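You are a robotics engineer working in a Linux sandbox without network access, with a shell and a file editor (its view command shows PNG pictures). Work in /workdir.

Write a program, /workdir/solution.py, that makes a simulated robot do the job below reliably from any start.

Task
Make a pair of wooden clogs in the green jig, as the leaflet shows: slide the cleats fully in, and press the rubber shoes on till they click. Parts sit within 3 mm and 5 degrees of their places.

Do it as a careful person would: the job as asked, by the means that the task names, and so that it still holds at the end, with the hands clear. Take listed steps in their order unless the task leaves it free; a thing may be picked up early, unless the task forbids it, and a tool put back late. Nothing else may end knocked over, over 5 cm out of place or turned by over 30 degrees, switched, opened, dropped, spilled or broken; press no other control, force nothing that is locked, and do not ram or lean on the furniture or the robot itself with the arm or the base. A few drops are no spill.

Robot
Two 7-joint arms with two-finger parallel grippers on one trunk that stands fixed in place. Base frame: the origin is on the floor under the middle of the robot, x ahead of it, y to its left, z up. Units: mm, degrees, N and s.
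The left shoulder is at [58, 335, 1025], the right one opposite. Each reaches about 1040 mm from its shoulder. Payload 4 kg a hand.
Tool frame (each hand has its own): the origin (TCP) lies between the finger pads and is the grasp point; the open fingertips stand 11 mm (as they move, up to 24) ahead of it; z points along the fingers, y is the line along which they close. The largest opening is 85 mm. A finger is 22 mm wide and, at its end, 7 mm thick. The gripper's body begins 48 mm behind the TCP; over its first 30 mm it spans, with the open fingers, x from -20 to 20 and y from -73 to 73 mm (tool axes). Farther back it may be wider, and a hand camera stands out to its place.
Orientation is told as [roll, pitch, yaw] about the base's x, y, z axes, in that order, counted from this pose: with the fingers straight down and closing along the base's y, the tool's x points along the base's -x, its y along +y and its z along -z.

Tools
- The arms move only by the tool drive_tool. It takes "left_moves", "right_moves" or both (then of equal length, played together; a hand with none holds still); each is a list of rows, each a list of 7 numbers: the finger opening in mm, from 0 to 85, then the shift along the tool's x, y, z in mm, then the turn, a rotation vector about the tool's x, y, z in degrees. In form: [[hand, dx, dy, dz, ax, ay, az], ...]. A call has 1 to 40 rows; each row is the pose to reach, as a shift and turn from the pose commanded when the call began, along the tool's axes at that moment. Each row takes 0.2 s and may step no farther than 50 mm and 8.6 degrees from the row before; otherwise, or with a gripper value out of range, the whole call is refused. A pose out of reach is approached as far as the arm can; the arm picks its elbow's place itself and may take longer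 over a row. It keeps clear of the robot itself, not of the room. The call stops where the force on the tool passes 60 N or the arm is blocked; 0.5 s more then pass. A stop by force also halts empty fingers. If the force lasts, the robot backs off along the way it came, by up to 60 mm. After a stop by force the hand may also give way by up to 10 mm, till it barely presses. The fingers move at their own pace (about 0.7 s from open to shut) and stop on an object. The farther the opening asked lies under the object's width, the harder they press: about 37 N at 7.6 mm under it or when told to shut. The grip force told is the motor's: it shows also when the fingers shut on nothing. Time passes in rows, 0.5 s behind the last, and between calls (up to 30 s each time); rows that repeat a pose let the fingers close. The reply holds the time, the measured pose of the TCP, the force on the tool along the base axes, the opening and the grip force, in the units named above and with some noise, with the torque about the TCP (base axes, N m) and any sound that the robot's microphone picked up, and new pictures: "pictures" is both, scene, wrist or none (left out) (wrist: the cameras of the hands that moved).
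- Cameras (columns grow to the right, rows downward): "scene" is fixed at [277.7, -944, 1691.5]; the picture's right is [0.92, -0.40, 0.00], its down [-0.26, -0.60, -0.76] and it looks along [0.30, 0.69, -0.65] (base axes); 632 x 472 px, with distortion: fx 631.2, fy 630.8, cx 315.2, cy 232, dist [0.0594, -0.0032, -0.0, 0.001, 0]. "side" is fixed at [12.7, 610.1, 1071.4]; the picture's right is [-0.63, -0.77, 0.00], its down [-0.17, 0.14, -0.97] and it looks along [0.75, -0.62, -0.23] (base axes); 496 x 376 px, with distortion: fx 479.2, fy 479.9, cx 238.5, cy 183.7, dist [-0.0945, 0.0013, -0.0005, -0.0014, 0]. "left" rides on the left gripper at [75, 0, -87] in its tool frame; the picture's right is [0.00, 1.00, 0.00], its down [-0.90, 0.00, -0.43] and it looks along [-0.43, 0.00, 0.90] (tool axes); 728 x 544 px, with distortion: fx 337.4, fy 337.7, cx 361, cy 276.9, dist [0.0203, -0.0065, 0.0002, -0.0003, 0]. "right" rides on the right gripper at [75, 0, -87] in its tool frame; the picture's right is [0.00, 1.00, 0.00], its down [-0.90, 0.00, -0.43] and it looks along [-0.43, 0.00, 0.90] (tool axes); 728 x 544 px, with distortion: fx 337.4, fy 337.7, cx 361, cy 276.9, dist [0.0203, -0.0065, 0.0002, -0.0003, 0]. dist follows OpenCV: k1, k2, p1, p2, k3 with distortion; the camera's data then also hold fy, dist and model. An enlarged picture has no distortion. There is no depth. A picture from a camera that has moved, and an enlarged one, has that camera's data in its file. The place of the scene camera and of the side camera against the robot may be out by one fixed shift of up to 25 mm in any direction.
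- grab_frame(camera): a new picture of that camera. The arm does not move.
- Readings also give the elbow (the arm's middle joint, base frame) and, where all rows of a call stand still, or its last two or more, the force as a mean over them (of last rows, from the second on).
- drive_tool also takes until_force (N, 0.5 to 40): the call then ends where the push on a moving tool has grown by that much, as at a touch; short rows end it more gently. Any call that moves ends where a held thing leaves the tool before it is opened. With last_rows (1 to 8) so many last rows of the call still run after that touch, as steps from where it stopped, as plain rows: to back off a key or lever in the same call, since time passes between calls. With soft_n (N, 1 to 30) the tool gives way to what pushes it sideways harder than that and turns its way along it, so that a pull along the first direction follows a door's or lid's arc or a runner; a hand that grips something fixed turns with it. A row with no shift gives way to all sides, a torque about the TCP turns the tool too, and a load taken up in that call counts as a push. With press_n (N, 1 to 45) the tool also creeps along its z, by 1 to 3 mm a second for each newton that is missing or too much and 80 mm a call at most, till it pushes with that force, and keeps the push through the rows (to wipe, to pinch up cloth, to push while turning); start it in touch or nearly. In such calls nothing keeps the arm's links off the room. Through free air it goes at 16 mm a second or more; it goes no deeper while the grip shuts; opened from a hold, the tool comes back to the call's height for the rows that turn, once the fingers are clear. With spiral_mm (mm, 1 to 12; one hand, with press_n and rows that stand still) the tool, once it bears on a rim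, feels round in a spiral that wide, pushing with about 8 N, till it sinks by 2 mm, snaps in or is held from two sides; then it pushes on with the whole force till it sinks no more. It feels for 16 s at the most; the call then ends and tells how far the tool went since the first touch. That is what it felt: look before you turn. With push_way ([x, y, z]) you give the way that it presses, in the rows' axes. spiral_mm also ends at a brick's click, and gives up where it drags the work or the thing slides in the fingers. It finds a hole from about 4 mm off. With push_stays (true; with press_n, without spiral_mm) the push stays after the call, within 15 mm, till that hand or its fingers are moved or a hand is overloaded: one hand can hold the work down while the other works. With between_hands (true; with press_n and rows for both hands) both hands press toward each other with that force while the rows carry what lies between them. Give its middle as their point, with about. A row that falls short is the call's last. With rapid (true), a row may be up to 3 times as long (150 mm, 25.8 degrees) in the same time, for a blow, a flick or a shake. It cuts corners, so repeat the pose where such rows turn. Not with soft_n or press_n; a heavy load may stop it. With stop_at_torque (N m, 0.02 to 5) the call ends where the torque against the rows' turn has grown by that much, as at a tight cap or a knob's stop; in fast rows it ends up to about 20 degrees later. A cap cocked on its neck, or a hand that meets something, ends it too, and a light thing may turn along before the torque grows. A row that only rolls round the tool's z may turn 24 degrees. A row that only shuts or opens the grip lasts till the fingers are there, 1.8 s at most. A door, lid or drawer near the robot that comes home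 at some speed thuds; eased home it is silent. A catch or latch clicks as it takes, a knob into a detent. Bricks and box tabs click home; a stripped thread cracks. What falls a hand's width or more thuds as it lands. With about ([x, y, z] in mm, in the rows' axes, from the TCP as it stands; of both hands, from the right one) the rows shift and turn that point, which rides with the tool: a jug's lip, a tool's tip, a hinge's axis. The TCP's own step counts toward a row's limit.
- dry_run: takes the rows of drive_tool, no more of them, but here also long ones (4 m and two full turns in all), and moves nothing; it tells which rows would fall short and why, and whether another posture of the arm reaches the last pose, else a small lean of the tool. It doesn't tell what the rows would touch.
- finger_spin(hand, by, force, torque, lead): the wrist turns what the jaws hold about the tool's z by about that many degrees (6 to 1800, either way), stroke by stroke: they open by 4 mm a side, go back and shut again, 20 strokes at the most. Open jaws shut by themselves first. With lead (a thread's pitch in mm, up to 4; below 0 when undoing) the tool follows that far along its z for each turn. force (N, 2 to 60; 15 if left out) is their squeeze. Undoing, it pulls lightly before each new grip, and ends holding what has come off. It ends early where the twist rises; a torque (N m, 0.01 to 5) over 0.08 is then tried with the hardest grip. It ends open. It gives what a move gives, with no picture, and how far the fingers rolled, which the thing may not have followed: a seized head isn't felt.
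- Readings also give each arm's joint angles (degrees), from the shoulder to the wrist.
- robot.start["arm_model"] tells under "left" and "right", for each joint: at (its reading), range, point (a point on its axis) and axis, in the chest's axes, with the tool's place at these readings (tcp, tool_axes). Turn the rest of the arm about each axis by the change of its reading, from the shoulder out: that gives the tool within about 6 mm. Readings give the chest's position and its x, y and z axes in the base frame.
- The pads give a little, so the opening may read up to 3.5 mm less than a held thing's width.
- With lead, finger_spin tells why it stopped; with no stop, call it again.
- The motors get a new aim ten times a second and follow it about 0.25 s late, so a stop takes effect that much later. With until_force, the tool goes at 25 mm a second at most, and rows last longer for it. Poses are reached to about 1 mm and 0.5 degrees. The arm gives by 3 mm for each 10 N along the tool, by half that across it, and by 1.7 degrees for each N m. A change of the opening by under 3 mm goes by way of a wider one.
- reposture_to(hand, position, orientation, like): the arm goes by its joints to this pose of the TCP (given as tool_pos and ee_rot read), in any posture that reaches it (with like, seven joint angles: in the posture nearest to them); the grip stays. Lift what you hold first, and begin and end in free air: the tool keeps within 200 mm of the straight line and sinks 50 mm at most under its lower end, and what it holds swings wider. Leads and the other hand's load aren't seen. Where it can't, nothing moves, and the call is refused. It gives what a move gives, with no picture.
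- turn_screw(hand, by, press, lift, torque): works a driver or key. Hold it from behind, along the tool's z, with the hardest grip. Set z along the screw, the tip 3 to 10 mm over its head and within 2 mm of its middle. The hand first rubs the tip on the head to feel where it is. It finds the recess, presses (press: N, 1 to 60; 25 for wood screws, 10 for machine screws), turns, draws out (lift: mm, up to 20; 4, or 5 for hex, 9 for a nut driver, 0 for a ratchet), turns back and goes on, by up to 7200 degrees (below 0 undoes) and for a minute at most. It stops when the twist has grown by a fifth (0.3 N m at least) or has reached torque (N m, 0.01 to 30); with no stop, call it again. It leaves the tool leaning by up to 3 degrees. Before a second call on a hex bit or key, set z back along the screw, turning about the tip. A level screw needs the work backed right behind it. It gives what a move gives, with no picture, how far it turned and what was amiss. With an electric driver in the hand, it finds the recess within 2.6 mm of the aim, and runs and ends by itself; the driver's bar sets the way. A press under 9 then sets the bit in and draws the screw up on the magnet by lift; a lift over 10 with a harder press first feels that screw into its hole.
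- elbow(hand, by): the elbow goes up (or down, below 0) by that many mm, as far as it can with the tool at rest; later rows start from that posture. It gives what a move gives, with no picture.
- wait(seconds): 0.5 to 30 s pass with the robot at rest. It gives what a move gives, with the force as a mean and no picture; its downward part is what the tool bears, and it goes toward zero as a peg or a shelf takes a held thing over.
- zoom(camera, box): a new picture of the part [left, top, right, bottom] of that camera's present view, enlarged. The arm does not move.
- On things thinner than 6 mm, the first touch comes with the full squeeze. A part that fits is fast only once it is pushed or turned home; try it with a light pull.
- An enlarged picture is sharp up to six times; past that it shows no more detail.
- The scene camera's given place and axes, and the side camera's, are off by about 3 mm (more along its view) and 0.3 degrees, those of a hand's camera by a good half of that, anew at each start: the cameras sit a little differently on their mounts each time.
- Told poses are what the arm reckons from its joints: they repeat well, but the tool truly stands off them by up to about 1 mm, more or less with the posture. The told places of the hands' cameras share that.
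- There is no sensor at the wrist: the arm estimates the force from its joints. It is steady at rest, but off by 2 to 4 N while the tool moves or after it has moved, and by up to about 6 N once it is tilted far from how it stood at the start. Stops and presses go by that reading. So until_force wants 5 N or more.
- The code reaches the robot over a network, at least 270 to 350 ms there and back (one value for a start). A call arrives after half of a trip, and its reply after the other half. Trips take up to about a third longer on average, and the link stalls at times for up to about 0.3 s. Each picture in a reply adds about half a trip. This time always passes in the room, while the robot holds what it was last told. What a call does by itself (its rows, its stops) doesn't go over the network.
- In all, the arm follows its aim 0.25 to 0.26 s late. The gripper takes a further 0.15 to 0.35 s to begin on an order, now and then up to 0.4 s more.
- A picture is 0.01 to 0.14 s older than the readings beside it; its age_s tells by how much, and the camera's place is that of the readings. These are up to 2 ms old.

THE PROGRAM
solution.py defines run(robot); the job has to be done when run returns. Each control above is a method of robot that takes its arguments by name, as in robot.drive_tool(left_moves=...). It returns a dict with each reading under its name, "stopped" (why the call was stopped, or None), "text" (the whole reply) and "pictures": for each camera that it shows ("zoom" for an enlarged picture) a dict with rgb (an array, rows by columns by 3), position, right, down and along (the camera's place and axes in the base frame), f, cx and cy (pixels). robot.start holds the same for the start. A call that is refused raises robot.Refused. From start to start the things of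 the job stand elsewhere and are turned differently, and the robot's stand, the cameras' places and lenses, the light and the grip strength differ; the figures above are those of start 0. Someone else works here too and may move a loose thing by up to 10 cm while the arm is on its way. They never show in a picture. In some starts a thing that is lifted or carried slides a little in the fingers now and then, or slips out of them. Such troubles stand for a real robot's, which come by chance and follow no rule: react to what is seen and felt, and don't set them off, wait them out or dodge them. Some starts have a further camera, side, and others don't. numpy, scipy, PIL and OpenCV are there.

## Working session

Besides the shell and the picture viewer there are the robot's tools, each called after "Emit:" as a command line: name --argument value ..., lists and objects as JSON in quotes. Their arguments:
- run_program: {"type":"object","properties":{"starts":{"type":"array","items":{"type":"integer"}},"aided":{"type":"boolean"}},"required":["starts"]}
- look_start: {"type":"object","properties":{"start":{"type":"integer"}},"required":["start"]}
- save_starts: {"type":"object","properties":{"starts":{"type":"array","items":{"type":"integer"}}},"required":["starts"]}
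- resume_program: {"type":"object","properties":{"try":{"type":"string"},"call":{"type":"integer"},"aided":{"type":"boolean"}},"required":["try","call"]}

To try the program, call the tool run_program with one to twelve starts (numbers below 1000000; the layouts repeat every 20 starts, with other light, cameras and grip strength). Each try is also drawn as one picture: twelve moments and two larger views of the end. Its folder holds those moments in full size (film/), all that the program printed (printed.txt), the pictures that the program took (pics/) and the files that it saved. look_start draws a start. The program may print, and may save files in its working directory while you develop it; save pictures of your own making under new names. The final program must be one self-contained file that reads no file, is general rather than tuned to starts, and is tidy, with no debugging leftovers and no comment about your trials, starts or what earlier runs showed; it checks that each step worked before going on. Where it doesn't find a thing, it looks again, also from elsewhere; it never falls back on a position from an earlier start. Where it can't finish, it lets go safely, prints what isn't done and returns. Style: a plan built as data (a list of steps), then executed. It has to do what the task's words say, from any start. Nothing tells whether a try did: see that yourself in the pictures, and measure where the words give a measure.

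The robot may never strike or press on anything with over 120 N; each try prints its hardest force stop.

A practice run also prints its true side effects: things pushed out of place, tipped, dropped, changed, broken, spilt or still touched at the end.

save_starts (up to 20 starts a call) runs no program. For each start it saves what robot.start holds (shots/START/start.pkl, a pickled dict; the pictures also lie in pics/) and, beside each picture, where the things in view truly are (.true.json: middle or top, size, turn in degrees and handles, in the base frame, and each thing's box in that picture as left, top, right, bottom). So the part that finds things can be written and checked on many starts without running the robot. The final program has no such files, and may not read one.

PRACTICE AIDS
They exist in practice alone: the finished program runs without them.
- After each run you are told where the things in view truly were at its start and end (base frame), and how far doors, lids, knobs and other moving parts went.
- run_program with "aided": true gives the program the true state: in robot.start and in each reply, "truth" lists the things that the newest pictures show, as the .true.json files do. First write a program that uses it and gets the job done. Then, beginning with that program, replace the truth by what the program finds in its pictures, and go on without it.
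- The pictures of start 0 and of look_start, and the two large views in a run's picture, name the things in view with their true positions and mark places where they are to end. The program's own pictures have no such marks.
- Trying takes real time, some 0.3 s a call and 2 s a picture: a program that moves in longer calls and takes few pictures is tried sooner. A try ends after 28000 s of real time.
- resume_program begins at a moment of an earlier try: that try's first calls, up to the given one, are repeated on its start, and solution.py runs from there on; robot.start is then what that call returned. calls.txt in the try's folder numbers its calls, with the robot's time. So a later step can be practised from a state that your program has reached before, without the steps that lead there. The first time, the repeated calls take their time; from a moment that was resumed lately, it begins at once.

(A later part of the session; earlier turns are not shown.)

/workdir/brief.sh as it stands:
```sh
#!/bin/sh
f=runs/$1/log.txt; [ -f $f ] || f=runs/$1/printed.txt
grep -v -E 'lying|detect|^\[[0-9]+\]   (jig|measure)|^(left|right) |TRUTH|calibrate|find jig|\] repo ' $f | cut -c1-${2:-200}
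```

Emit:
run_program --starts '[126,127,128,129,130,131]' --aided true

```text
start 126: the program ran to its end; ended at 6301 s after 1722 calls; force stops 0; side effects: none; picture: runs/039_start126/film.png
truly, at the start (base frame, mm): clog sole middle [739.0, 322.0, 757.0], turned -104.0 degrees; dovetailed cleat middle [621.0, 239.0, 765.0], turned -104.0 degrees; dovetailed cleat middle [682.0, 224.0, 765.0], turned -104.0 degrees; clog sole middle [693.0, -384.0, 757.0], turned -102.0 degrees; dovetailed cleat middle [623.0, -258.0, 765.0], turned -102.0 degrees; dovetailed cleat middle [685.0, -272.0, 765.0], turned -102.0 degrees; rubber shoe middle [744.0, 209.0, 755.0], turned -104.0 degrees; rubber shoe middle [805.0, 195.0, 755.0], turned -104.0 degrees; rubber shoe middle [746.0, -285.0, 755.0], turned -102.0 degrees; rubber shoe middle [808.0, -299.0, 755.0], turned -102.0 degrees
truly, at the end (base frame, mm): clog sole middle [706.0, 27.0, 772.0], turned -90.0 degrees; dovetailed cleat middle [740.0, 322.0, 757.0], turned -104.0 degrees; dovetailed cleat middle [660.0, 27.0, 790.0], turned -90.0 degrees; clog sole middle [706.0, -67.0, 772.0], turned -90.0 degrees; dovetailed cleat middle [623.0, -258.0, 765.0], turned -102.0 degrees; dovetailed cleat middle [685.0, -272.0, 765.0], turned -102.0 degrees; rubber shoe middle [744.0, 209.0, 755.0], turned -104.0 degrees; rubber shoe middle [805.0, 194.0, 755.0], turned -104.0 degrees; rubber shoe middle [746.0, -285.0, 755.0], turned -102.0 degrees; rubber shoe middle [808.0, -299.0, 755.0], turned -102.0 degrees; parts board middle [705.0, -328.0, 744.0], turned -102.0 degrees; parts board middle [726.0, 265.0, 744.0], turned -104.0 degrees; clog jig middle [707.0, -20.0, 763.0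], turned -90.0 degrees
right sole: dropped on purpose
left near cleat: dropped on purpose
left far cleat: dropped on purpose
left far cleat: no cleat is in sight that the hand can take
left far cleat: no cleat is in sight that the hand can take
left far cleat: no cleat is in sight that the hand can take
left far cleat: no cleat is in sight that the hand can take
left far cleat: no cleat is in sight that the hand can take
left far cleat: no cleat is in sight that the hand can take
left far cleat: no cleat is in sight that the hand can take
left far cleat: no cleat is in sight that the hand can take
left far cleat: no cleat is in sight that the hand can take
left far cleat: no cleat is in sight that the hand can take
left far cleat: no cleat is in sight that the hand can take
Giving up: no cleat is in sight that the hand can take
Not done: left far cleat, right near cleat, right far cleat, right near shoe, right far shoe, left near shoe, left far shoe

start 127: the program ran to its end; ended at 897 s after 197 calls; force stops 0; side effects: none; picture: runs/039_start127/film.png
truly, at the start (base frame, mm): clog sole middle [673.0, 314.0, 757.0], turned -85.0 degrees; dovetailed cleat middle [588.0, 198.0, 765.0], turned -85.0 degrees; dovetailed cleat middle [651.0, 203.0, 765.0], turned -85.0 degrees; clog sole middle [659.0, -373.0, 757.0], turned -93.0 degrees; dovetailed cleat middle [569.0, -260.0, 765.0], turned -93.0 degrees; dovetailed cleat middle [632.0, -263.0, 765.0], turned -93.0 degrees; rubber shoe middle [713.0, 209.0, 755.0], turned -85.0 degrees; rubber shoe middle [776.0, 215.0, 755.0], turned -85.0 degrees; rubber shoe middle [695.0, -267.0, 755.0], turned -93.0 degrees; rubber shoe middle [758.0, -270.0, 755.0], turned -93.0 degrees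; parts board middle [678.0, 256.0, 744.0], turned -85.0 degrees; parts board middle [662.0, -315.0, 744.0], turned -93.0 degrees; clog jig middle [707.0, -20.0, 763.0], turned -90.0 degrees
truly, at the end (base frame, mm): clog sole middle [687.0, 153.0, 770.0], turned -82.0 degrees; dovetailed cleat middle [588.0, 198.0, 765.0], turned -85.0 degrees; dovetailed cleat middle [650.0, 205.0, 765.0], turned -85.0 degrees; clog sole middle [706.0, -67.0, 772.0], turned -90.0 degrees; dovetailed cleat middle [569.0, -260.0, 765.0], turned -93.0 degrees; dovetailed cleat middle [632.0, -263.0, 765.0], turned -93.0 degrees; rubber shoe middle [713.0, 209.0, 755.0], turned -85.0 degrees; rubber shoe middle [776.0, 215.0, 755.0], turned -85.0 degrees; rubber shoe middle [695.0, -267.0, 755.0], turned -93.0 degrees; rubber shoe middle [758.0, -270.0, 755.0], turned -93.0 degrees; parts board middle [662.0, -315.0, 744.0], turned -93.0 degrees; parts board middle [678.0, 256.0, 744.0], turned -85.0 degrees; clog jig middle [707.0, -20.0, 763.0], turned -90.0 degrees
left sole: dropped on purpose
left sole: no sole is in sight that the hand can take
left sole: no sole is in sight that the hand can take
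left sole: no sole is in sight that the hand can take
left sole: no sole is in sight that the hand can take
left sole: no sole is in sight that the hand can take
left sole: no sole is in sight that the hand can take
left sole: no sole is in sight that the hand can take
left sole: no sole is in sight that the hand can take
left sole: no sole is in sight that the hand can take
left sole: no sole is in sight that the hand can take
left sole: no sole is in sight that the hand can take
Giving up: no sole is in sight that the hand can take
Not done: left sole, left near cleat, left far cleat, right near cleat, right far cleat, right near shoe, right far shoe, left near shoe, left far shoe

start 128: the program ran to its end; ended at 2692 s after 780 calls; force stops 0; side effects: none; picture: runs/039_start128/film.png
truly, at the start (base frame, mm): clog sole middle [710.0, 326.0, 757.0], turned -89.0 degrees; dovetailed cleat middle [617.0, 217.0, 765.0], turned -89.0 degrees; dovetailed cleat middle [680.0, 218.0, 765.0], turned -89.0 degrees; clog sole middle [688.0, -380.0, 757.0], turned -100.0 degrees; dovetailed cleat middle [613.0, -258.0, 765.0], turned -100.0 degrees; dovetailed cleat middle [675.0, -268.0, 765.0], turned -100.0 degrees; rubber shoe middle [743.0, 219.0, 755.0], turned -89.0 degrees; rubber shoe middle [806.0, 220.0, 755.0], turned -89.0 degrees; rubber shoe middle [737.0, -279.0, 755.0], turned -100.0 degrees; rubber shoe middle [799.0, -290.0, 755.0], turned -100.0 degrees; parts board middle [711.0, 268.0, 744.0], turned -89.0 degrees
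truly, at the end (base frame, mm): clog sole middle [706.0, 27.0, 772.0], turned -90.0 degrees; dovetailed cleat middle [661.0, 27.0, 790.0], turned -90.0 degrees; dovetailed cleat middle [752.0, 27.0, 790.0], turned -90.0 degrees; clog sole middle [707.0, -67.0, 772.0], turned -90.0 degrees; dovetailed cleat middle [753.0, -67.0, 790.0], turned 90.0 degrees; dovetailed cleat middle [662.0, -67.0, 790.0], turned -90.0 degrees; rubber shoe middle [661.0, 27.0, 805.0], turned -90.0 degrees; rubber shoe middle [752.0, 27.0, 805.0], turned 90.0 degrees; rubber shoe middle [662.0, -67.0, 805.0], turned -90.0 degrees; rubber shoe middle [753.0, -67.0, 805.0], turned -90.0 degrees; parts board middle [698.0, -323.0, 744.0], turned -100.0 degrees; parts board middle [711.0, 269.0, 744.0], turned -89.0 degrees; clog jig middle [707.0, -20.0, 763.0], turned -90.0 degrees
left sole: dropped on purpose
left near cleat: dropped on purpose
left far cleat: dropped on purpose
right near cleat: dropped on purpose
right far cleat: dropped on purpose
right near shoe: dropped on purpose
right far shoe: dropped on purpose
right far shoe: no shoe is in sight that the hand can take
left near shoe: dropped on purpose
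left far shoe: dropped on purpose
Both clogs are finished.

start 129: the program ran to its end; ended at 2674 s after 773 calls; force stops 0; side effects: none; picture: runs/039_start129/film.png
truly, at the start (base frame, mm): clog sole middle [669.0, 302.0, 757.0], turned -85.0 degrees; dovetailed cleat middle [585.0, 186.0, 765.0], turned -85.0 degrees; dovetailed cleat middle [648.0, 192.0, 765.0], turned -85.0 degrees; clog sole middle [714.0, -343.0, 757.0], turned -97.0 degrees; dovetailed cleat middle [632.0, -225.0, 765.0], turned -97.0 degrees; dovetailed cleat middle [695.0, -232.0, 765.0], turned -97.0 degrees; rubber shoe middle [710.0, 197.0, 755.0], turned -85.0 degrees; rubber shoe middle [773.0, 203.0, 755.0], turned -85.0 degrees; rubber shoe middle [757.0, -239.0, 755.0], turned -97.0 degrees; rubber shoe middle [820.0, -247.0, 755.0], turned -97.0 degrees; parts board middle [675.0, 244.0, 744.0], turned -85.0 degrees; clog jig middle [707.0, -20.0, 763.0], turned -90.0 degrees; parts board middle [721.0, -286.0, 744.0], turned -97.0 degrees
truly, at the end (base frame, mm): clog sole middle [706.0, 27.0, 772.0], turned -90.0 degrees; dovetailed cleat middle [752.0, 27.0, 790.0], turned 90.0 degrees; dovetailed cleat middle [660.0, 27.0, 790.0], turned -90.0 degrees; clog sole middle [707.0, -67.0, 772.0], turned -90.0 degrees; dovetailed cleat middle [661.0, -67.0, 790.0], turned -90.0 degrees; dovetailed cleat middle [753.0, -67.0, 790.0], turned -90.0 degrees; rubber shoe middle [752.0, 27.0, 805.0], turned -90.0 degrees; rubber shoe middle [660.0, 27.0, 805.0], turned -90.0 degrees; rubber shoe middle [661.0, -67.0, 805.0], turned -90.0 degrees; rubber shoe middle [753.0, -67.0, 805.0], turned -90.0 degrees; parts board middle [676.0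, 245.0, 744.0], turned -85.0 degrees; parts board middle [721.0, -286.0, 744.0], turned -97.0 degrees; clog jig middle [707.0, -20.0, 763.0], turned -90.0 degrees
left sole: dropped on purpose
left near cleat: dropped on purpose
left far cleat: dropped on purpose
right near cleat: dropped on purpose
right far cleat: dropped on purpose
right near shoe: dropped on purpose
right far shoe: dropped on purpose
left near shoe: dropped on purpose
left far shoe: dropped on purpose
Both clogs are finished.

start 130: the program ran to its end; ended at 2312 s after 679 calls; force stops 0; side effects: none; picture: runs/039_start130/film.png
truly, at the start (base frame, mm): clog sole middle [724.0, 337.0, 757.0], turned -85.0 degrees; dovetailed cleat middle [638.0, 222.0, 765.0], turned -85.0 degrees; dovetailed cleat middle [700.0, 227.0, 765.0], turned -85.0 degrees; clog sole middle [702.0, -398.0, 757.0], turned -86.0 degrees; dovetailed cleat middle [599.0, -297.0, 765.0], turned -86.0 degrees; dovetailed cleat middle [662.0, -292.0, 765.0], turned -86.0 degrees; rubber shoe middle [763.0, 232.0, 755.0], turned -85.0 degrees; rubber shoe middle [826.0, 237.0, 755.0], turned -85.0 degrees; rubber shoe middle [725.0, -288.0, 755.0], turned -86.0 degrees; rubber shoe middle [787.0, -283.0, 755.0], turned -86.0 degrees; parts board middle [697.0, -340.0, 744.0], turned -86.0 degrees; clog jig middle [707.0, -20.0, 763.0], turned -90.0 degrees
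truly, at the end (base frame, mm): clog sole middle [706.0, 27.0, 772.0], turned -90.0 degrees; dovetailed cleat middle [752.0, 27.0, 790.0], turned 90.0 degrees; dovetailed cleat middle [661.0, 27.0, 790.0], turned -90.0 degrees; clog sole middle [706.0, -67.0, 772.0], turned -90.0 degrees; dovetailed cleat middle [660.0, -67.0, 790.0], turned -90.0 degrees; dovetailed cleat middle [752.0, -67.0, 790.0], turned -90.0 degrees; rubber shoe middle [661.0, 27.0, 805.0], turned -90.0 degrees; rubber shoe middle [752.0, 27.0, 805.0], turned 90.0 degrees; rubber shoe middle [660.0, -67.0, 805.0], turned -90.0 degrees; rubber shoe middle [752.0, -67.0, 805.0], turned -90.0 degrees; parts board middle [698.0, -340.0, 744.0], turned -86.0 degrees; parts board middle [729.0, 279.0, 744.0], turned -85.0 degrees; clog jig middle [707.0, -20.0, 763.0], turned -90.0 degrees
left sole: dropped on purpose
left near cleat: dropped on purpose
left far cleat: dropped on purpose
right near cleat: dropped on purpose
right far cleat: dropped on purpose
right near shoe: dropped on purpose
right far shoe: dropped on purpose
left near shoe: dropped on purpose
left far shoe: dropped on purpose
Both clogs are finished.

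start 131: the program ran to its end; ended at 4678 s after 1287 calls; force stops 0; side effects: none; picture: runs/039_start131/film.png
truly, at the start (base frame, mm): clog sole middle [687.0, 300.0, 757.0], turned -93.0 degrees; dovetailed cleat middle [586.0, 198.0, 765.0], turned -93.0 degrees; dovetailed cleat middle [649.0, 194.0, 765.0], turned -93.0 degrees; clog sole middle [736.0, -356.0, 757.0], turned -89.0 degrees; dovetailed cleat middle [639.0, -249.0, 765.0], turned -89.0 degrees; dovetailed cleat middle [702.0, -248.0, 765.0], turned -89.0 degrees; rubber shoe middle [712.0, 191.0, 755.0], turned -93.0 degrees; rubber shoe middle [774.0, 187.0, 755.0], turned -93.0 degrees; rubber shoe middle [765.0, -247.0, 755.0], turned -89.0 degrees; rubber shoe middle [828.0, -246.0, 755.0], turned -89.0 degrees
truly, at the end (base frame, mm): clog sole middle [706.0, 27.0, 772.0], turned -90.0 degrees; dovetailed cleat middle [660.0, 27.0, 790.0], turned -90.0 degrees; dovetailed cleat middle [752.0, 27.0, 790.0], turned 90.0 degrees; clog sole middle [706.0, -67.0, 772.0], turned -90.0 degrees; dovetailed cleat middle [660.0, -67.0, 790.0], turned -90.0 degrees; dovetailed cleat middle [752.0, -68.0, 790.0], turned -90.0 degrees; rubber shoe middle [660.0, 27.0, 805.0], turned -90.0 degrees; rubber shoe middle [752.0, 27.0, 805.0], turned 90.0 degrees; rubber shoe middle [752.0, -68.0, 805.0], turned 90.0 degrees; rubber shoe middle [660.0, -67.0, 805.0], turned -90.0 degrees; parts board middle [684.0, 242.0, 744.0], turned -93.0 degrees; parts board middle [737.0, -298.0, 744.0], turned -89.0 degrees; clog jig middle [707.0, -20.0, 763.0], turned -90.0 degrees
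left sole: dropped on purpose
left near cleat: dropped on purpose
left far cleat: dropped on purpose
right near cleat: dropped on purpose
right far cleat: dropped on purpose
right near shoe: dropped on purpose
right near shoe: no shoe is in sight that the hand can take
right near shoe: no shoe is in sight that the hand can take
right near shoe: no shoe is in sight that the hand can take
right far shoe: dropped on purpose
left near shoe: dropped on purpose
left far shoe: dropped on purpose
Both clogs are finished.
```

```bash
cd /workdir && ls && ./brief.sh 039_start126 | grep -E "plan|retrieve|set right" | head -80
```

```text
body.py
brief.sh
build.sh
dev.py
dims.py
exp
final.py
final_v1.py
kin.py
lib0.py
mkstate.py
mont.py
pics
runs
shots
solution.py
src
src_v1
src_v2
src_v3
src_v4
start0
sub.py
summ.py
t1.py
t10.py
t11.py
t12.py
t13.py
t14.py
t15.py
t16.py
t17.py
t18.py
t19.py
t2.py
t20.py
t21.py
t3.py
t4.py
t5.py
t6.py
t7.py
t8.py
t9.py
vis0.py
[39] retrieve [ 706.54 -249.8   778.67   23.48   -4.49  173.62] 16 1 floor 749.0
[105] retrieve [677.68 197.08 748.55   0.     0.   169.31] 0 1 floor 747.6
[106] retrieve [620.95 238.95 748.57   0.     0.   166.39] 0 1 floor 747.6
[151] retrieve [734.1  321.36 756.73  -0.15 -89.03  -0.18] 89 0 floor 747.7
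[151] set right 446 holds
[152] plan pick z [-0.02  0.26 -0.97] y [ 1.   -0.   -0.02] width 32.0 45.0 put z [ 0.06  0.25 -0.97] top [-0.97  0.24  0.  ] [754.75 317.94 756.08]
[175] retrieve [ 754.77  318.31  757.38 -120.55   14.37  119.6 ] 90 0 floor 747.9
[175] set right 250 holds
[176] plan pick z [ 0.25 -0.06 -0.97] y [-0.24 -0.97 -0.  ] width 70.0 83.0 put z [ 0.24 -0.06 -0.97] top [-0.97  0.24  0.  ] [754.75 317.94 756.08]
[199] retrieve [ 755.57  317.96  757.23 -120.37   14.45  119.79] 90 0 floor 747.7
[199] set right 244 holds
[200] plan pick z [ 0.07  0.25 -0.97] y [ 0.97 -0.24  0.  ] width 32.0 45.0 put z [ 0.06  0.25 -0.97] top [-0.97  0.24  0.  ] [754.75 317.94 756.08]
[223] retrieve [ 754.8   318.16  758.03 -120.7    14.32  119.44] 91 0 floor 748.3
[223] set right 260 holds
[224] plan pick z [ 0.49 -0.12 -0.87] y [-0.23 -0.97 -0.  ] width 70.0 83.0 put z [ 0.48 -0.12 -0.87] top [-0.97  0.24  0.  ] [754.75 317.94 756.08]
[247] retrieve [754.91 318.11 757.65 -10.65 -90.12 -10.67] 91 0 floor 747.9
[247] set right 256 holds
[248] plan pick z [ 0.21  0.84 -0.5 ] y [ 0.97 -0.23  0.01] width 32.0 45.0 put z [ 0.2   0.84 -0.5 ] top [-0.97  0.24  0.  ] [754.75 317.94 756.08]
[271] retrieve [755.43 317.84 756.9  -10.48 -89.9  -10.45] 90 0 floor 748.0
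[271] set right 230 holds
[272] plan pick z [ 0.84 -0.2  -0.5 ] y [-0.23 -0.97 -0.  ] width 70.0 83.0 put z [ 0.84 -0.2  -0.51] top [-0.97  0.24  0.  ] [754.75 317.94 756.08]
[295] retrieve [754.93 317.7  757.25 -11.06 -89.97 -10.81] 90 0 floor 748.1
[295] set right 240 holds
[296] plan pick z [-0. -0. -1.] y [-0.24 -0.97  0.  ] width 70.0 83.0 put z [-0.01  0.   -1.  ] top [-0.97  0.24  0.  ] [754.75 317.94 756.08]
[319] retrieve [754.45 319.19 757.37 -10.47 -89.77 -10.47] 90 0 floor 748.1
[319] set right 240 holds
[320] plan pick z [ 0.12  0.49 -0.87] y [ 0.97 -0.23  0.  ] width 32.0 45.0 put z [ 0.12  0.49 -0.87] top [-0.97  0.24  0.  ] [754.75 317.94 756.08]
[343] retrieve [754.74 317.97 757.11 -10.71 -89.76 -10.53] 90 0 floor 747.9
[343] set right 240 holds
[344] plan pick z [ 0. -0. -1.] y [ 0.97 -0.23  0.  ] width 32.0 45.0 put z [ 0.  0. -1.] top [-0.97  0.24  0.  ] [754.75 317.94 756.08]
[367] retrieve [ 754.87  317.07  757.17 -120.14   14.87  119.45] 90 0 floor 747.7
[367] set right 248 holds
[368] plan pick z [ 0.07  0.25 -0.97] y [ 0.97 -0.24  0.01] width 32.0 45.0 put z [ 0.06  0.25 -0.97] top [-0.97  0.24  0.  ] [754.75 317.94 756.08]
[391] retrieve [754.64 317.65 757.28 -10.75 -89.8  -10.59] 90 0 floor 748.0
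[391] set right 242 holds
[392] plan pick z [ 0.12  0.49 -0.87] y [ 0.97 -0.23  0.  ] width 32.0 45.0 put z [ 0.12  0.49 -0.87] top [-0.97  0.24  0.  ] [754.75 317.94 756.08]
[415] retrieve [755.01 318.55 757.01 -10.55 -90.5  -10.58] 91 0 floor 748.0
[415] set right 254 holds
[416] plan pick z [ 0.69 -0.16 -0.71] y [-0.23 -0.97 -0.  ] width 70.0 83.0 put z [ 0.68 -0.16 -0.72] top [-0.97  0.24  0.  ] [754.75 317.94 756.08]
[439] retrieve [755.3  318.13 757.24 -10.33 -90.05 -10.35] 90 0 floor 748.0
[439] set right 242 holds
[440] plan pick z [ 0.17  0.69 -0.71] y [ 0.97 -0.23  0.01] width 32.0 45.0 put z [ 0.17  0.69 -0.71] top [-0.97  0.24  0.  ] [754.75 317.94 756.08]
[463] retrieve [755.06 317.84 756.91 -11.12 -90.02 -10.95] 91 0 floor 747.7
[463] set right 240 holds
[464] plan pick z [ 0.21  0.84 -0.5 ] y [ 0.97 -0.24  0.01] width 32.0 45.0 put z [ 0.2   0.84 -0.5 ] top [-0.97  0.24  0.  ] [754.75 317.94 756.08]
[487] retrieve [755.1  318.   756.88 -10.86 -90.25 -10.65] 91 0 floor 748.2
[487] set right 230 holds
[488] plan pick z [ 0.07  0.25 -0.97] y [ 0.97 -0.24  0.01] width 32.0 45.0 put z [ 0.06  0.25 -0.97] top [-0.97  0.24  0.  ] [754.75 317.94 756.08]
[511] retrieve [754.28 318.62 756.71 -10.72 -90.08 -10.37] 91 0 floor 748.0
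[511] set right 242 holds
[512] plan pick z [ 0.84 -0.2  -0.5 ] y [-0.23 -0.97  0.  ] width 70.0 83.0 put z [ 0.84 -0.2  -0.51] top [-0.97  0.24  0.  ] [754.75 317.94 756.08]
[535] retrieve [755.43 318.   757.63 -10.65 -90.71 -10.62] 91 0 floor 747.9
[535] set right 274 holds
[536] plan pick z [ 0.18  0.68 -0.71] y [ 0.97 -0.23  0.02] width 32.0 45.0 put z [ 0.17  0.69 -0.71] top [-0.97  0.24  0.  ] [754.75 317.94 756.08]
[559] retrieve [755.25 317.93 757.48 -10.84 -90.23 -10.75] 91 0 floor 748.1
[559] set right 252 holds
[560] plan pick z [ 0.69 -0.17 -0.71] y [-0.24 -0.97 -0.  ] width 70.0 83.0 put z [ 0.68 -0.16 -0.72] top [-0.97  0.24  0.  ] [754.75 317.94 756.08]
[583] retrieve [755.45 317.75 757.04 -10.34 -89.79 -10.38] 90 0 floor 748.2
[583] set right 226 holds
[584] plan pick z [ 0.49 -0.11 -0.87] y [-0.23 -0.97 -0.  ] width 70.0 83.0 put z [ 0.48 -0.12 -0.87] top [-0.97  0.24  0.  ] [754.75 317.94 756.08]
[607] retrieve [755.48 317.93 757.07 -10.83 -90.02 -10.69] 90 0 floor 748.1
[607] set right 234 holds
[608] plan pick z [ 0.07  0.25 -0.97] y [ 0.97 -0.24  0.01] width 32.0 45.0 put z [ 0.06  0.25 -0.97] top [-0.97  0.24  0.  ] [754.75 317.94 756.08]
[631] retrieve [ 754.76  317.94  756.94 -120.56   14.32  119.66] 90 0 floor 748.2
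[631] set right 234 holds
[632] plan pick z [ 0.25 -0.06 -0.97] y [-0.23 -0.97  0.  ] width 70.0 83.0 put z [ 0.24 -0.06 -0.97] top [-0.97  0.24  0.  ] [754.75 317.94 756.08]
[655] retrieve [754.79 317.47 757.45 -10.7  -90.08 -10.53] 91 0 floor 748.0
[655] set right 254 holds
[656] plan pick z [ 0.12  0.48 -0.87] y [ 0.97 -0.23  0.01] width 32.0 45.0 put z [ 0.12  0.49 -0.87] top [-0.97  0.24  0.  ] [754.75 317.94 756.08]
[679] retrieve [754.88 318.19 757.07 -10.69 -89.81 -10.6 ] 90 0 floor 747.9
[679] set right 240 holds
[680] plan pick z [ 0.25 -0.06 -0.97] y [-0.23 -0.97  0.  ] width 70.0 83.0 put z [ 0.25 -0.06 -0.97] top [-0.97  0.24  0.  ] [754.75 317.94 756.08]
[703] retrieve [754.73 317.56 756.77 -10.68 -89.92 -10.7 ] 90 0 floor 747.8
[703] set right 238 holds
[704] plan pick z [ 0.  0. -1.] y [-0.24 -0.97 -0.  ] width 70.0 83.0 put z [-0.01  0.   -1.  ] top [-0.97  0.24  0.  ] [754.75 317.94 756.08]
[727] retrieve [755.22 317.42 757.17 -10.69 -89.94 -10.61] 90 0 floor 748.0
[727] set right 240 holds
[728] plan pick z [ 0.49 -0.12 -0.87] y [-0.23 -0.97  0.  ] width 70.0 83.0 put z [ 0.48 -0.12 -0.87] top [-0.97  0.24  0.  ] [754.75 317.94 756.08]
[751] retrieve [754.35 317.96 757.19 -10.77 -89.72 -10.7 ] 90 0 floor 748.2
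[751] set right 236 holds
```

```bash
cd /workdir && wc -l src/*.py && cat src/d_bench.py
```

```text
  265 src/a_geom.py
  292 src/b_vision.py
  164 src/c_hand.py
  170 src/d_bench.py
  483 src/e_fitter.py
   76 src/z_debug.py
 1450 total


# ---------------------------------------------------------------- the parts, and ways to hold them

# width is what the fingers span, tip_height how high their tips take hold, carry_height how high
# the part travels, and slide how far out of its place it is still caught in it.
Kind = namedtuple("Kind", "name shape likeness width tip_height carry_height slide")
SOLES = Kind("sole", SOLE, sole_likeness, 55.6, 2.5, 57.0, 0.0)
CLEATS = Kind("cleat", CLEAT, cleat_likeness, 70.0, 16.0, 52.0, 68.0)
SHOES = Kind("shoe", SHOE, shoe_likeness, 76.0, 2.5, 82.0, 0.0)

# row is -1 for the groove nearer to the robot and 1 for the farther one. offer brings the held
# part to its place and lines it up; seat pushes it home.
Step = namedtuple("Step", "kind side row offer seat")


class Hold(namedtuple("Hold", "part grip width opening")):
    """A part's pose, the tool's pose in its frame, its width between the pads, and their opening on the way."""

    @property
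    def tool(self):
        return self.part @ self.grip


def openings(width):
    """The fingers' opening for taking a thing of this width, and a tighter one for where room is short."""
    return sorted({min(width + room, FULLY_OPEN) for room in (13, 6)}, reverse=True)


def facing(part, like):
    """Of the two ways round that a part can be taken, the one nearer to a given pose."""
    return min((part, part @ turn(Z * 180)), key=lambda pose: gap(pose, like)[1])


def working_holds(kind, part):
    """The holds in which a part can be fitted, the most upright first."""
    for opening, lean in product(openings(kind.width), range(15, 46, 3)):
        sine, cosine = np.sin(np.radians(lean)), np.cos(np.radians(lean))
        tip = kind.tip_height + 9 * sine
        middle = tip / 2 + kind.shape.half[2]
        grip = shift(z=middle) @ leaning(lean) @ shift(z=(middle - tip) / cosine - fingertip(kind.width))
        yield Hold(facing(part, np.eye(4)), grip, kind.width, opening)


def any_holds(shape, part, skew):
    """The holds in which a part can be lifted as it lies, the firmest first. The fingers close
    askew by the given angle, and so tip the part by as much."""
    found = []
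    for (middle, half), axis, sign in product(placed(part, shape.solids), range(3), (1, -1)):
        closing, width = sign * middle[:3, axis], 2 * half[axis]
        if width > FULLY_OPEN - 4 or abs(closing[2]) > 0.7:
            continue
        face = apply(middle, grid(*([0] if k == axis else np.arange(1 - half[k], half[k], 2) for k in range(3))))
        square = frame(middle[:3, 3], closing, -Z)
        tipped = square @ turn(X * skew) @ inv(square) @ part
        lost = width / 2 * np.sin(np.radians(abs(skew)))
        for lean, x, depth in product(range(-30, 61, 15), (0, -4, 4, -8, 8, -20, 20), (8, 4, 0, -4, -8)):
            tips = square @ turn(Y * lean) @ shift(x, 0, depth)
            local = apply(inv(tips), face)
            touched = face[(abs(local[..., 0]) < 10) & (local[..., 2] < -1.5 - lost)]
            if len(touched) >= 10:
                lever = np.linalg.norm(touched.mean(0) - (part @ shape.middle)[:3, 3])
                grip = inv(part) @ tips @ shift(z=-fingertip(width))
                found += [(min(len(touched), 50) - lever - abs(lean - 15) / 10 + 2 * (opening - width),
                           Hold(tipped, grip, width, opening)) for opening in openings(width)]
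    return [hold for _, hold in sorted(found, key=lambda pair: -pair[0])]


def resting_poses(kind, spot):
    """Ways to set a part down near a spot: upright, else on its side with its top in reach, else on its back."""
    rolls = (0,) if kind is SOLES else (0, -90, 180)
    for roll, yaw, x, end in product(rolls, (0, 30, -30, 60, -60, 90, -90), (0, -50, 50), (0, 180)):
        lie = turn(Z * yaw) @ turn(Y * roll) @ turn(Z * end)
        yield spot @ shift(x, 0, abs(lie[2, :3]) @ kind.shape.half) @ lie @ inv(kind.shape.middle)


def way_out(tool):
    """The steepest way up that leads straight out from between the pads."""
    return frame(tool[:3, 3], tool[:3, 1], Z)[:3, 2]


def has_room(hold, obstacles, floor):
    """Whether the hand can come down to a hold and close without touching anything."""
    points = apply(hold.tool, hand_points(hold.opening, hold.width))
    return points[:, 2].min() > floor + 0.5 and not any(
        inside(points + lift * way_out(hold.tool), [solid], 1.0).any()
        for lift in (0, 8, 16, 30, 50) for solid in obstacles)


# ---------------------------------------------------------------- the bench

class Bench:
    """The jig's pose and, for each finished step, its part's pose in the jig's frame."""

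    def __init__(self):
        self.jig, self.fitted = None, {}

    def over_table(self, height):
        return self.jig[2, 3] + height

    def base(self, step):
        """The finished step whose part takes up this step's part."""
        kind, row = {"sole": (None, 0), "cleat": (SOLES, 0), "shoe": (CLEATS, step.row)}[step.kind.name]
        return next((done for done in self.fitted if done[:3] == (kind, step.side, row)), None)

    def place(self, step):
        """Where a step's part belongs, in the base frame."""
        if step.kind is SOLES:
            return self.jig @ shift(0, OUTWARD[step.side] * NEST_Y, PLATE_TOP)
        seat = (shift(step.row * GROOVE_X, 0, GROOVE_FLOOR) if step.kind is CLEATS
                else shift(z=CLEAT_HEIGHT - SHOE_DEPTH))
        return self.jig @ level(self.fitted[self.base(step)]) @ seat

    def offset(self, step, part):
        """How far a part is ahead, outward and above its place, and by what angle it is turned."""
        place = self.place(step)
        return *((inv(place) @ part)[:3, 3] * (1, OUTWARD[step.side], 1)), gap(place, facing(part, place))[1]

    def is_caught(self, step, part):
        """Whether a part is so far in its place that it must not be lifted."""
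        x, y, z, angle = self.offset(step, part)
        return abs(x) < 2.5 and -2.5 < y < 2.5 + step.kind.slide and abs(z) < 5 and angle < 6

    def accept(self, step, part, slack):
        """Counts the step as finished if its part is no more than slack short of its place."""
        x, y, z, angle = self.offset(step, part)
        log('ACCEPT?', np.array([x, y, z, angle]), slack)
        if abs(x) < 2.5 and -2.5 < y < slack and abs(z) < 3 and angle < 4:
            self.fitted[step] = inv(self.jig) @ facing(part, self.jig)
        return step in self.fitted

    def work(self, but=None):
        """The solids of the fitted parts, in the jig's frame."""
        return [solid for step, pose in self.fitted.items() if step != but
                for solid in placed(pose, step.kind.shape.solids)]

    def solids(self, but=None):
        """The solids of the jig and the fitted parts, in the base frame."""
        return placed(self.jig, JIG.solids + self.work(but))

    def find_jig(self, view, solids):
        """Looks for the jig all over a picture. Returns whether it is found."""
        for centre in green_patches(view) if self.jig is None else [self.jig[:3, 3]]:
            for start in view.search(JIG, RUNWAY_TOP, centre, 230, jig_likeness, most=3):
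                jig = fit([view], JIG, start, (20, 20, 20, 0.2, 0.2, 5), solids + placed(start, self.work()),
                          reaches=(10, 8, 5, 3, 2, 1.5))
                log('find jig', to_step(jig.pose), round(jig.support, 2), jig.count)
                if jig.good(0.72, 150):
                    self.jig = jig.pose
                    return True
        return False

    def track_jig(self, view, solids):
        """Measures the jig anew, as it stands loose on the table."""
        starts = around(level(self.jig), (0, -5, 5), (0, -5, 5), [0], [0], [0], (0, -3, 3))
        solids = solids + placed(self.jig, self.work())
        jig = best_fit(view, JIG, starts, (2, 2, 2, 0.15, 0.15, 0.5), 0.7, solids=solids, margin=1.0)
        log('  jig', to_step(jig.pose), round(jig.support, 2), jig.count)
        self.shown = [(JIG, jig.pose, solids, 1.0)]  # debug
        if not jig.good(0.55, 40):
            show(view, self.shown, 'jiglost')
            raise JigLost("the jig is not where it was")
        self.jig = jig.pose

    def measure(self, view, step, pose, solids=(), spread=(2, 2, 2, 1, 1, 2)):
        """Fits a step's part in the jig."""
        part = fit([view], step.kind.shape, pose, spread, [*solids, *self.solids(but=step)], margin=-0.3)
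        log('  measure', step.kind.name, to_step(inv(self.jig) @ part.pose), round(part.support, 2), part.count)
        self.shown.append((step.kind.shape, part.pose, [*solids, *self.solids(but=step)], -0.3))  # debug
        return part
```

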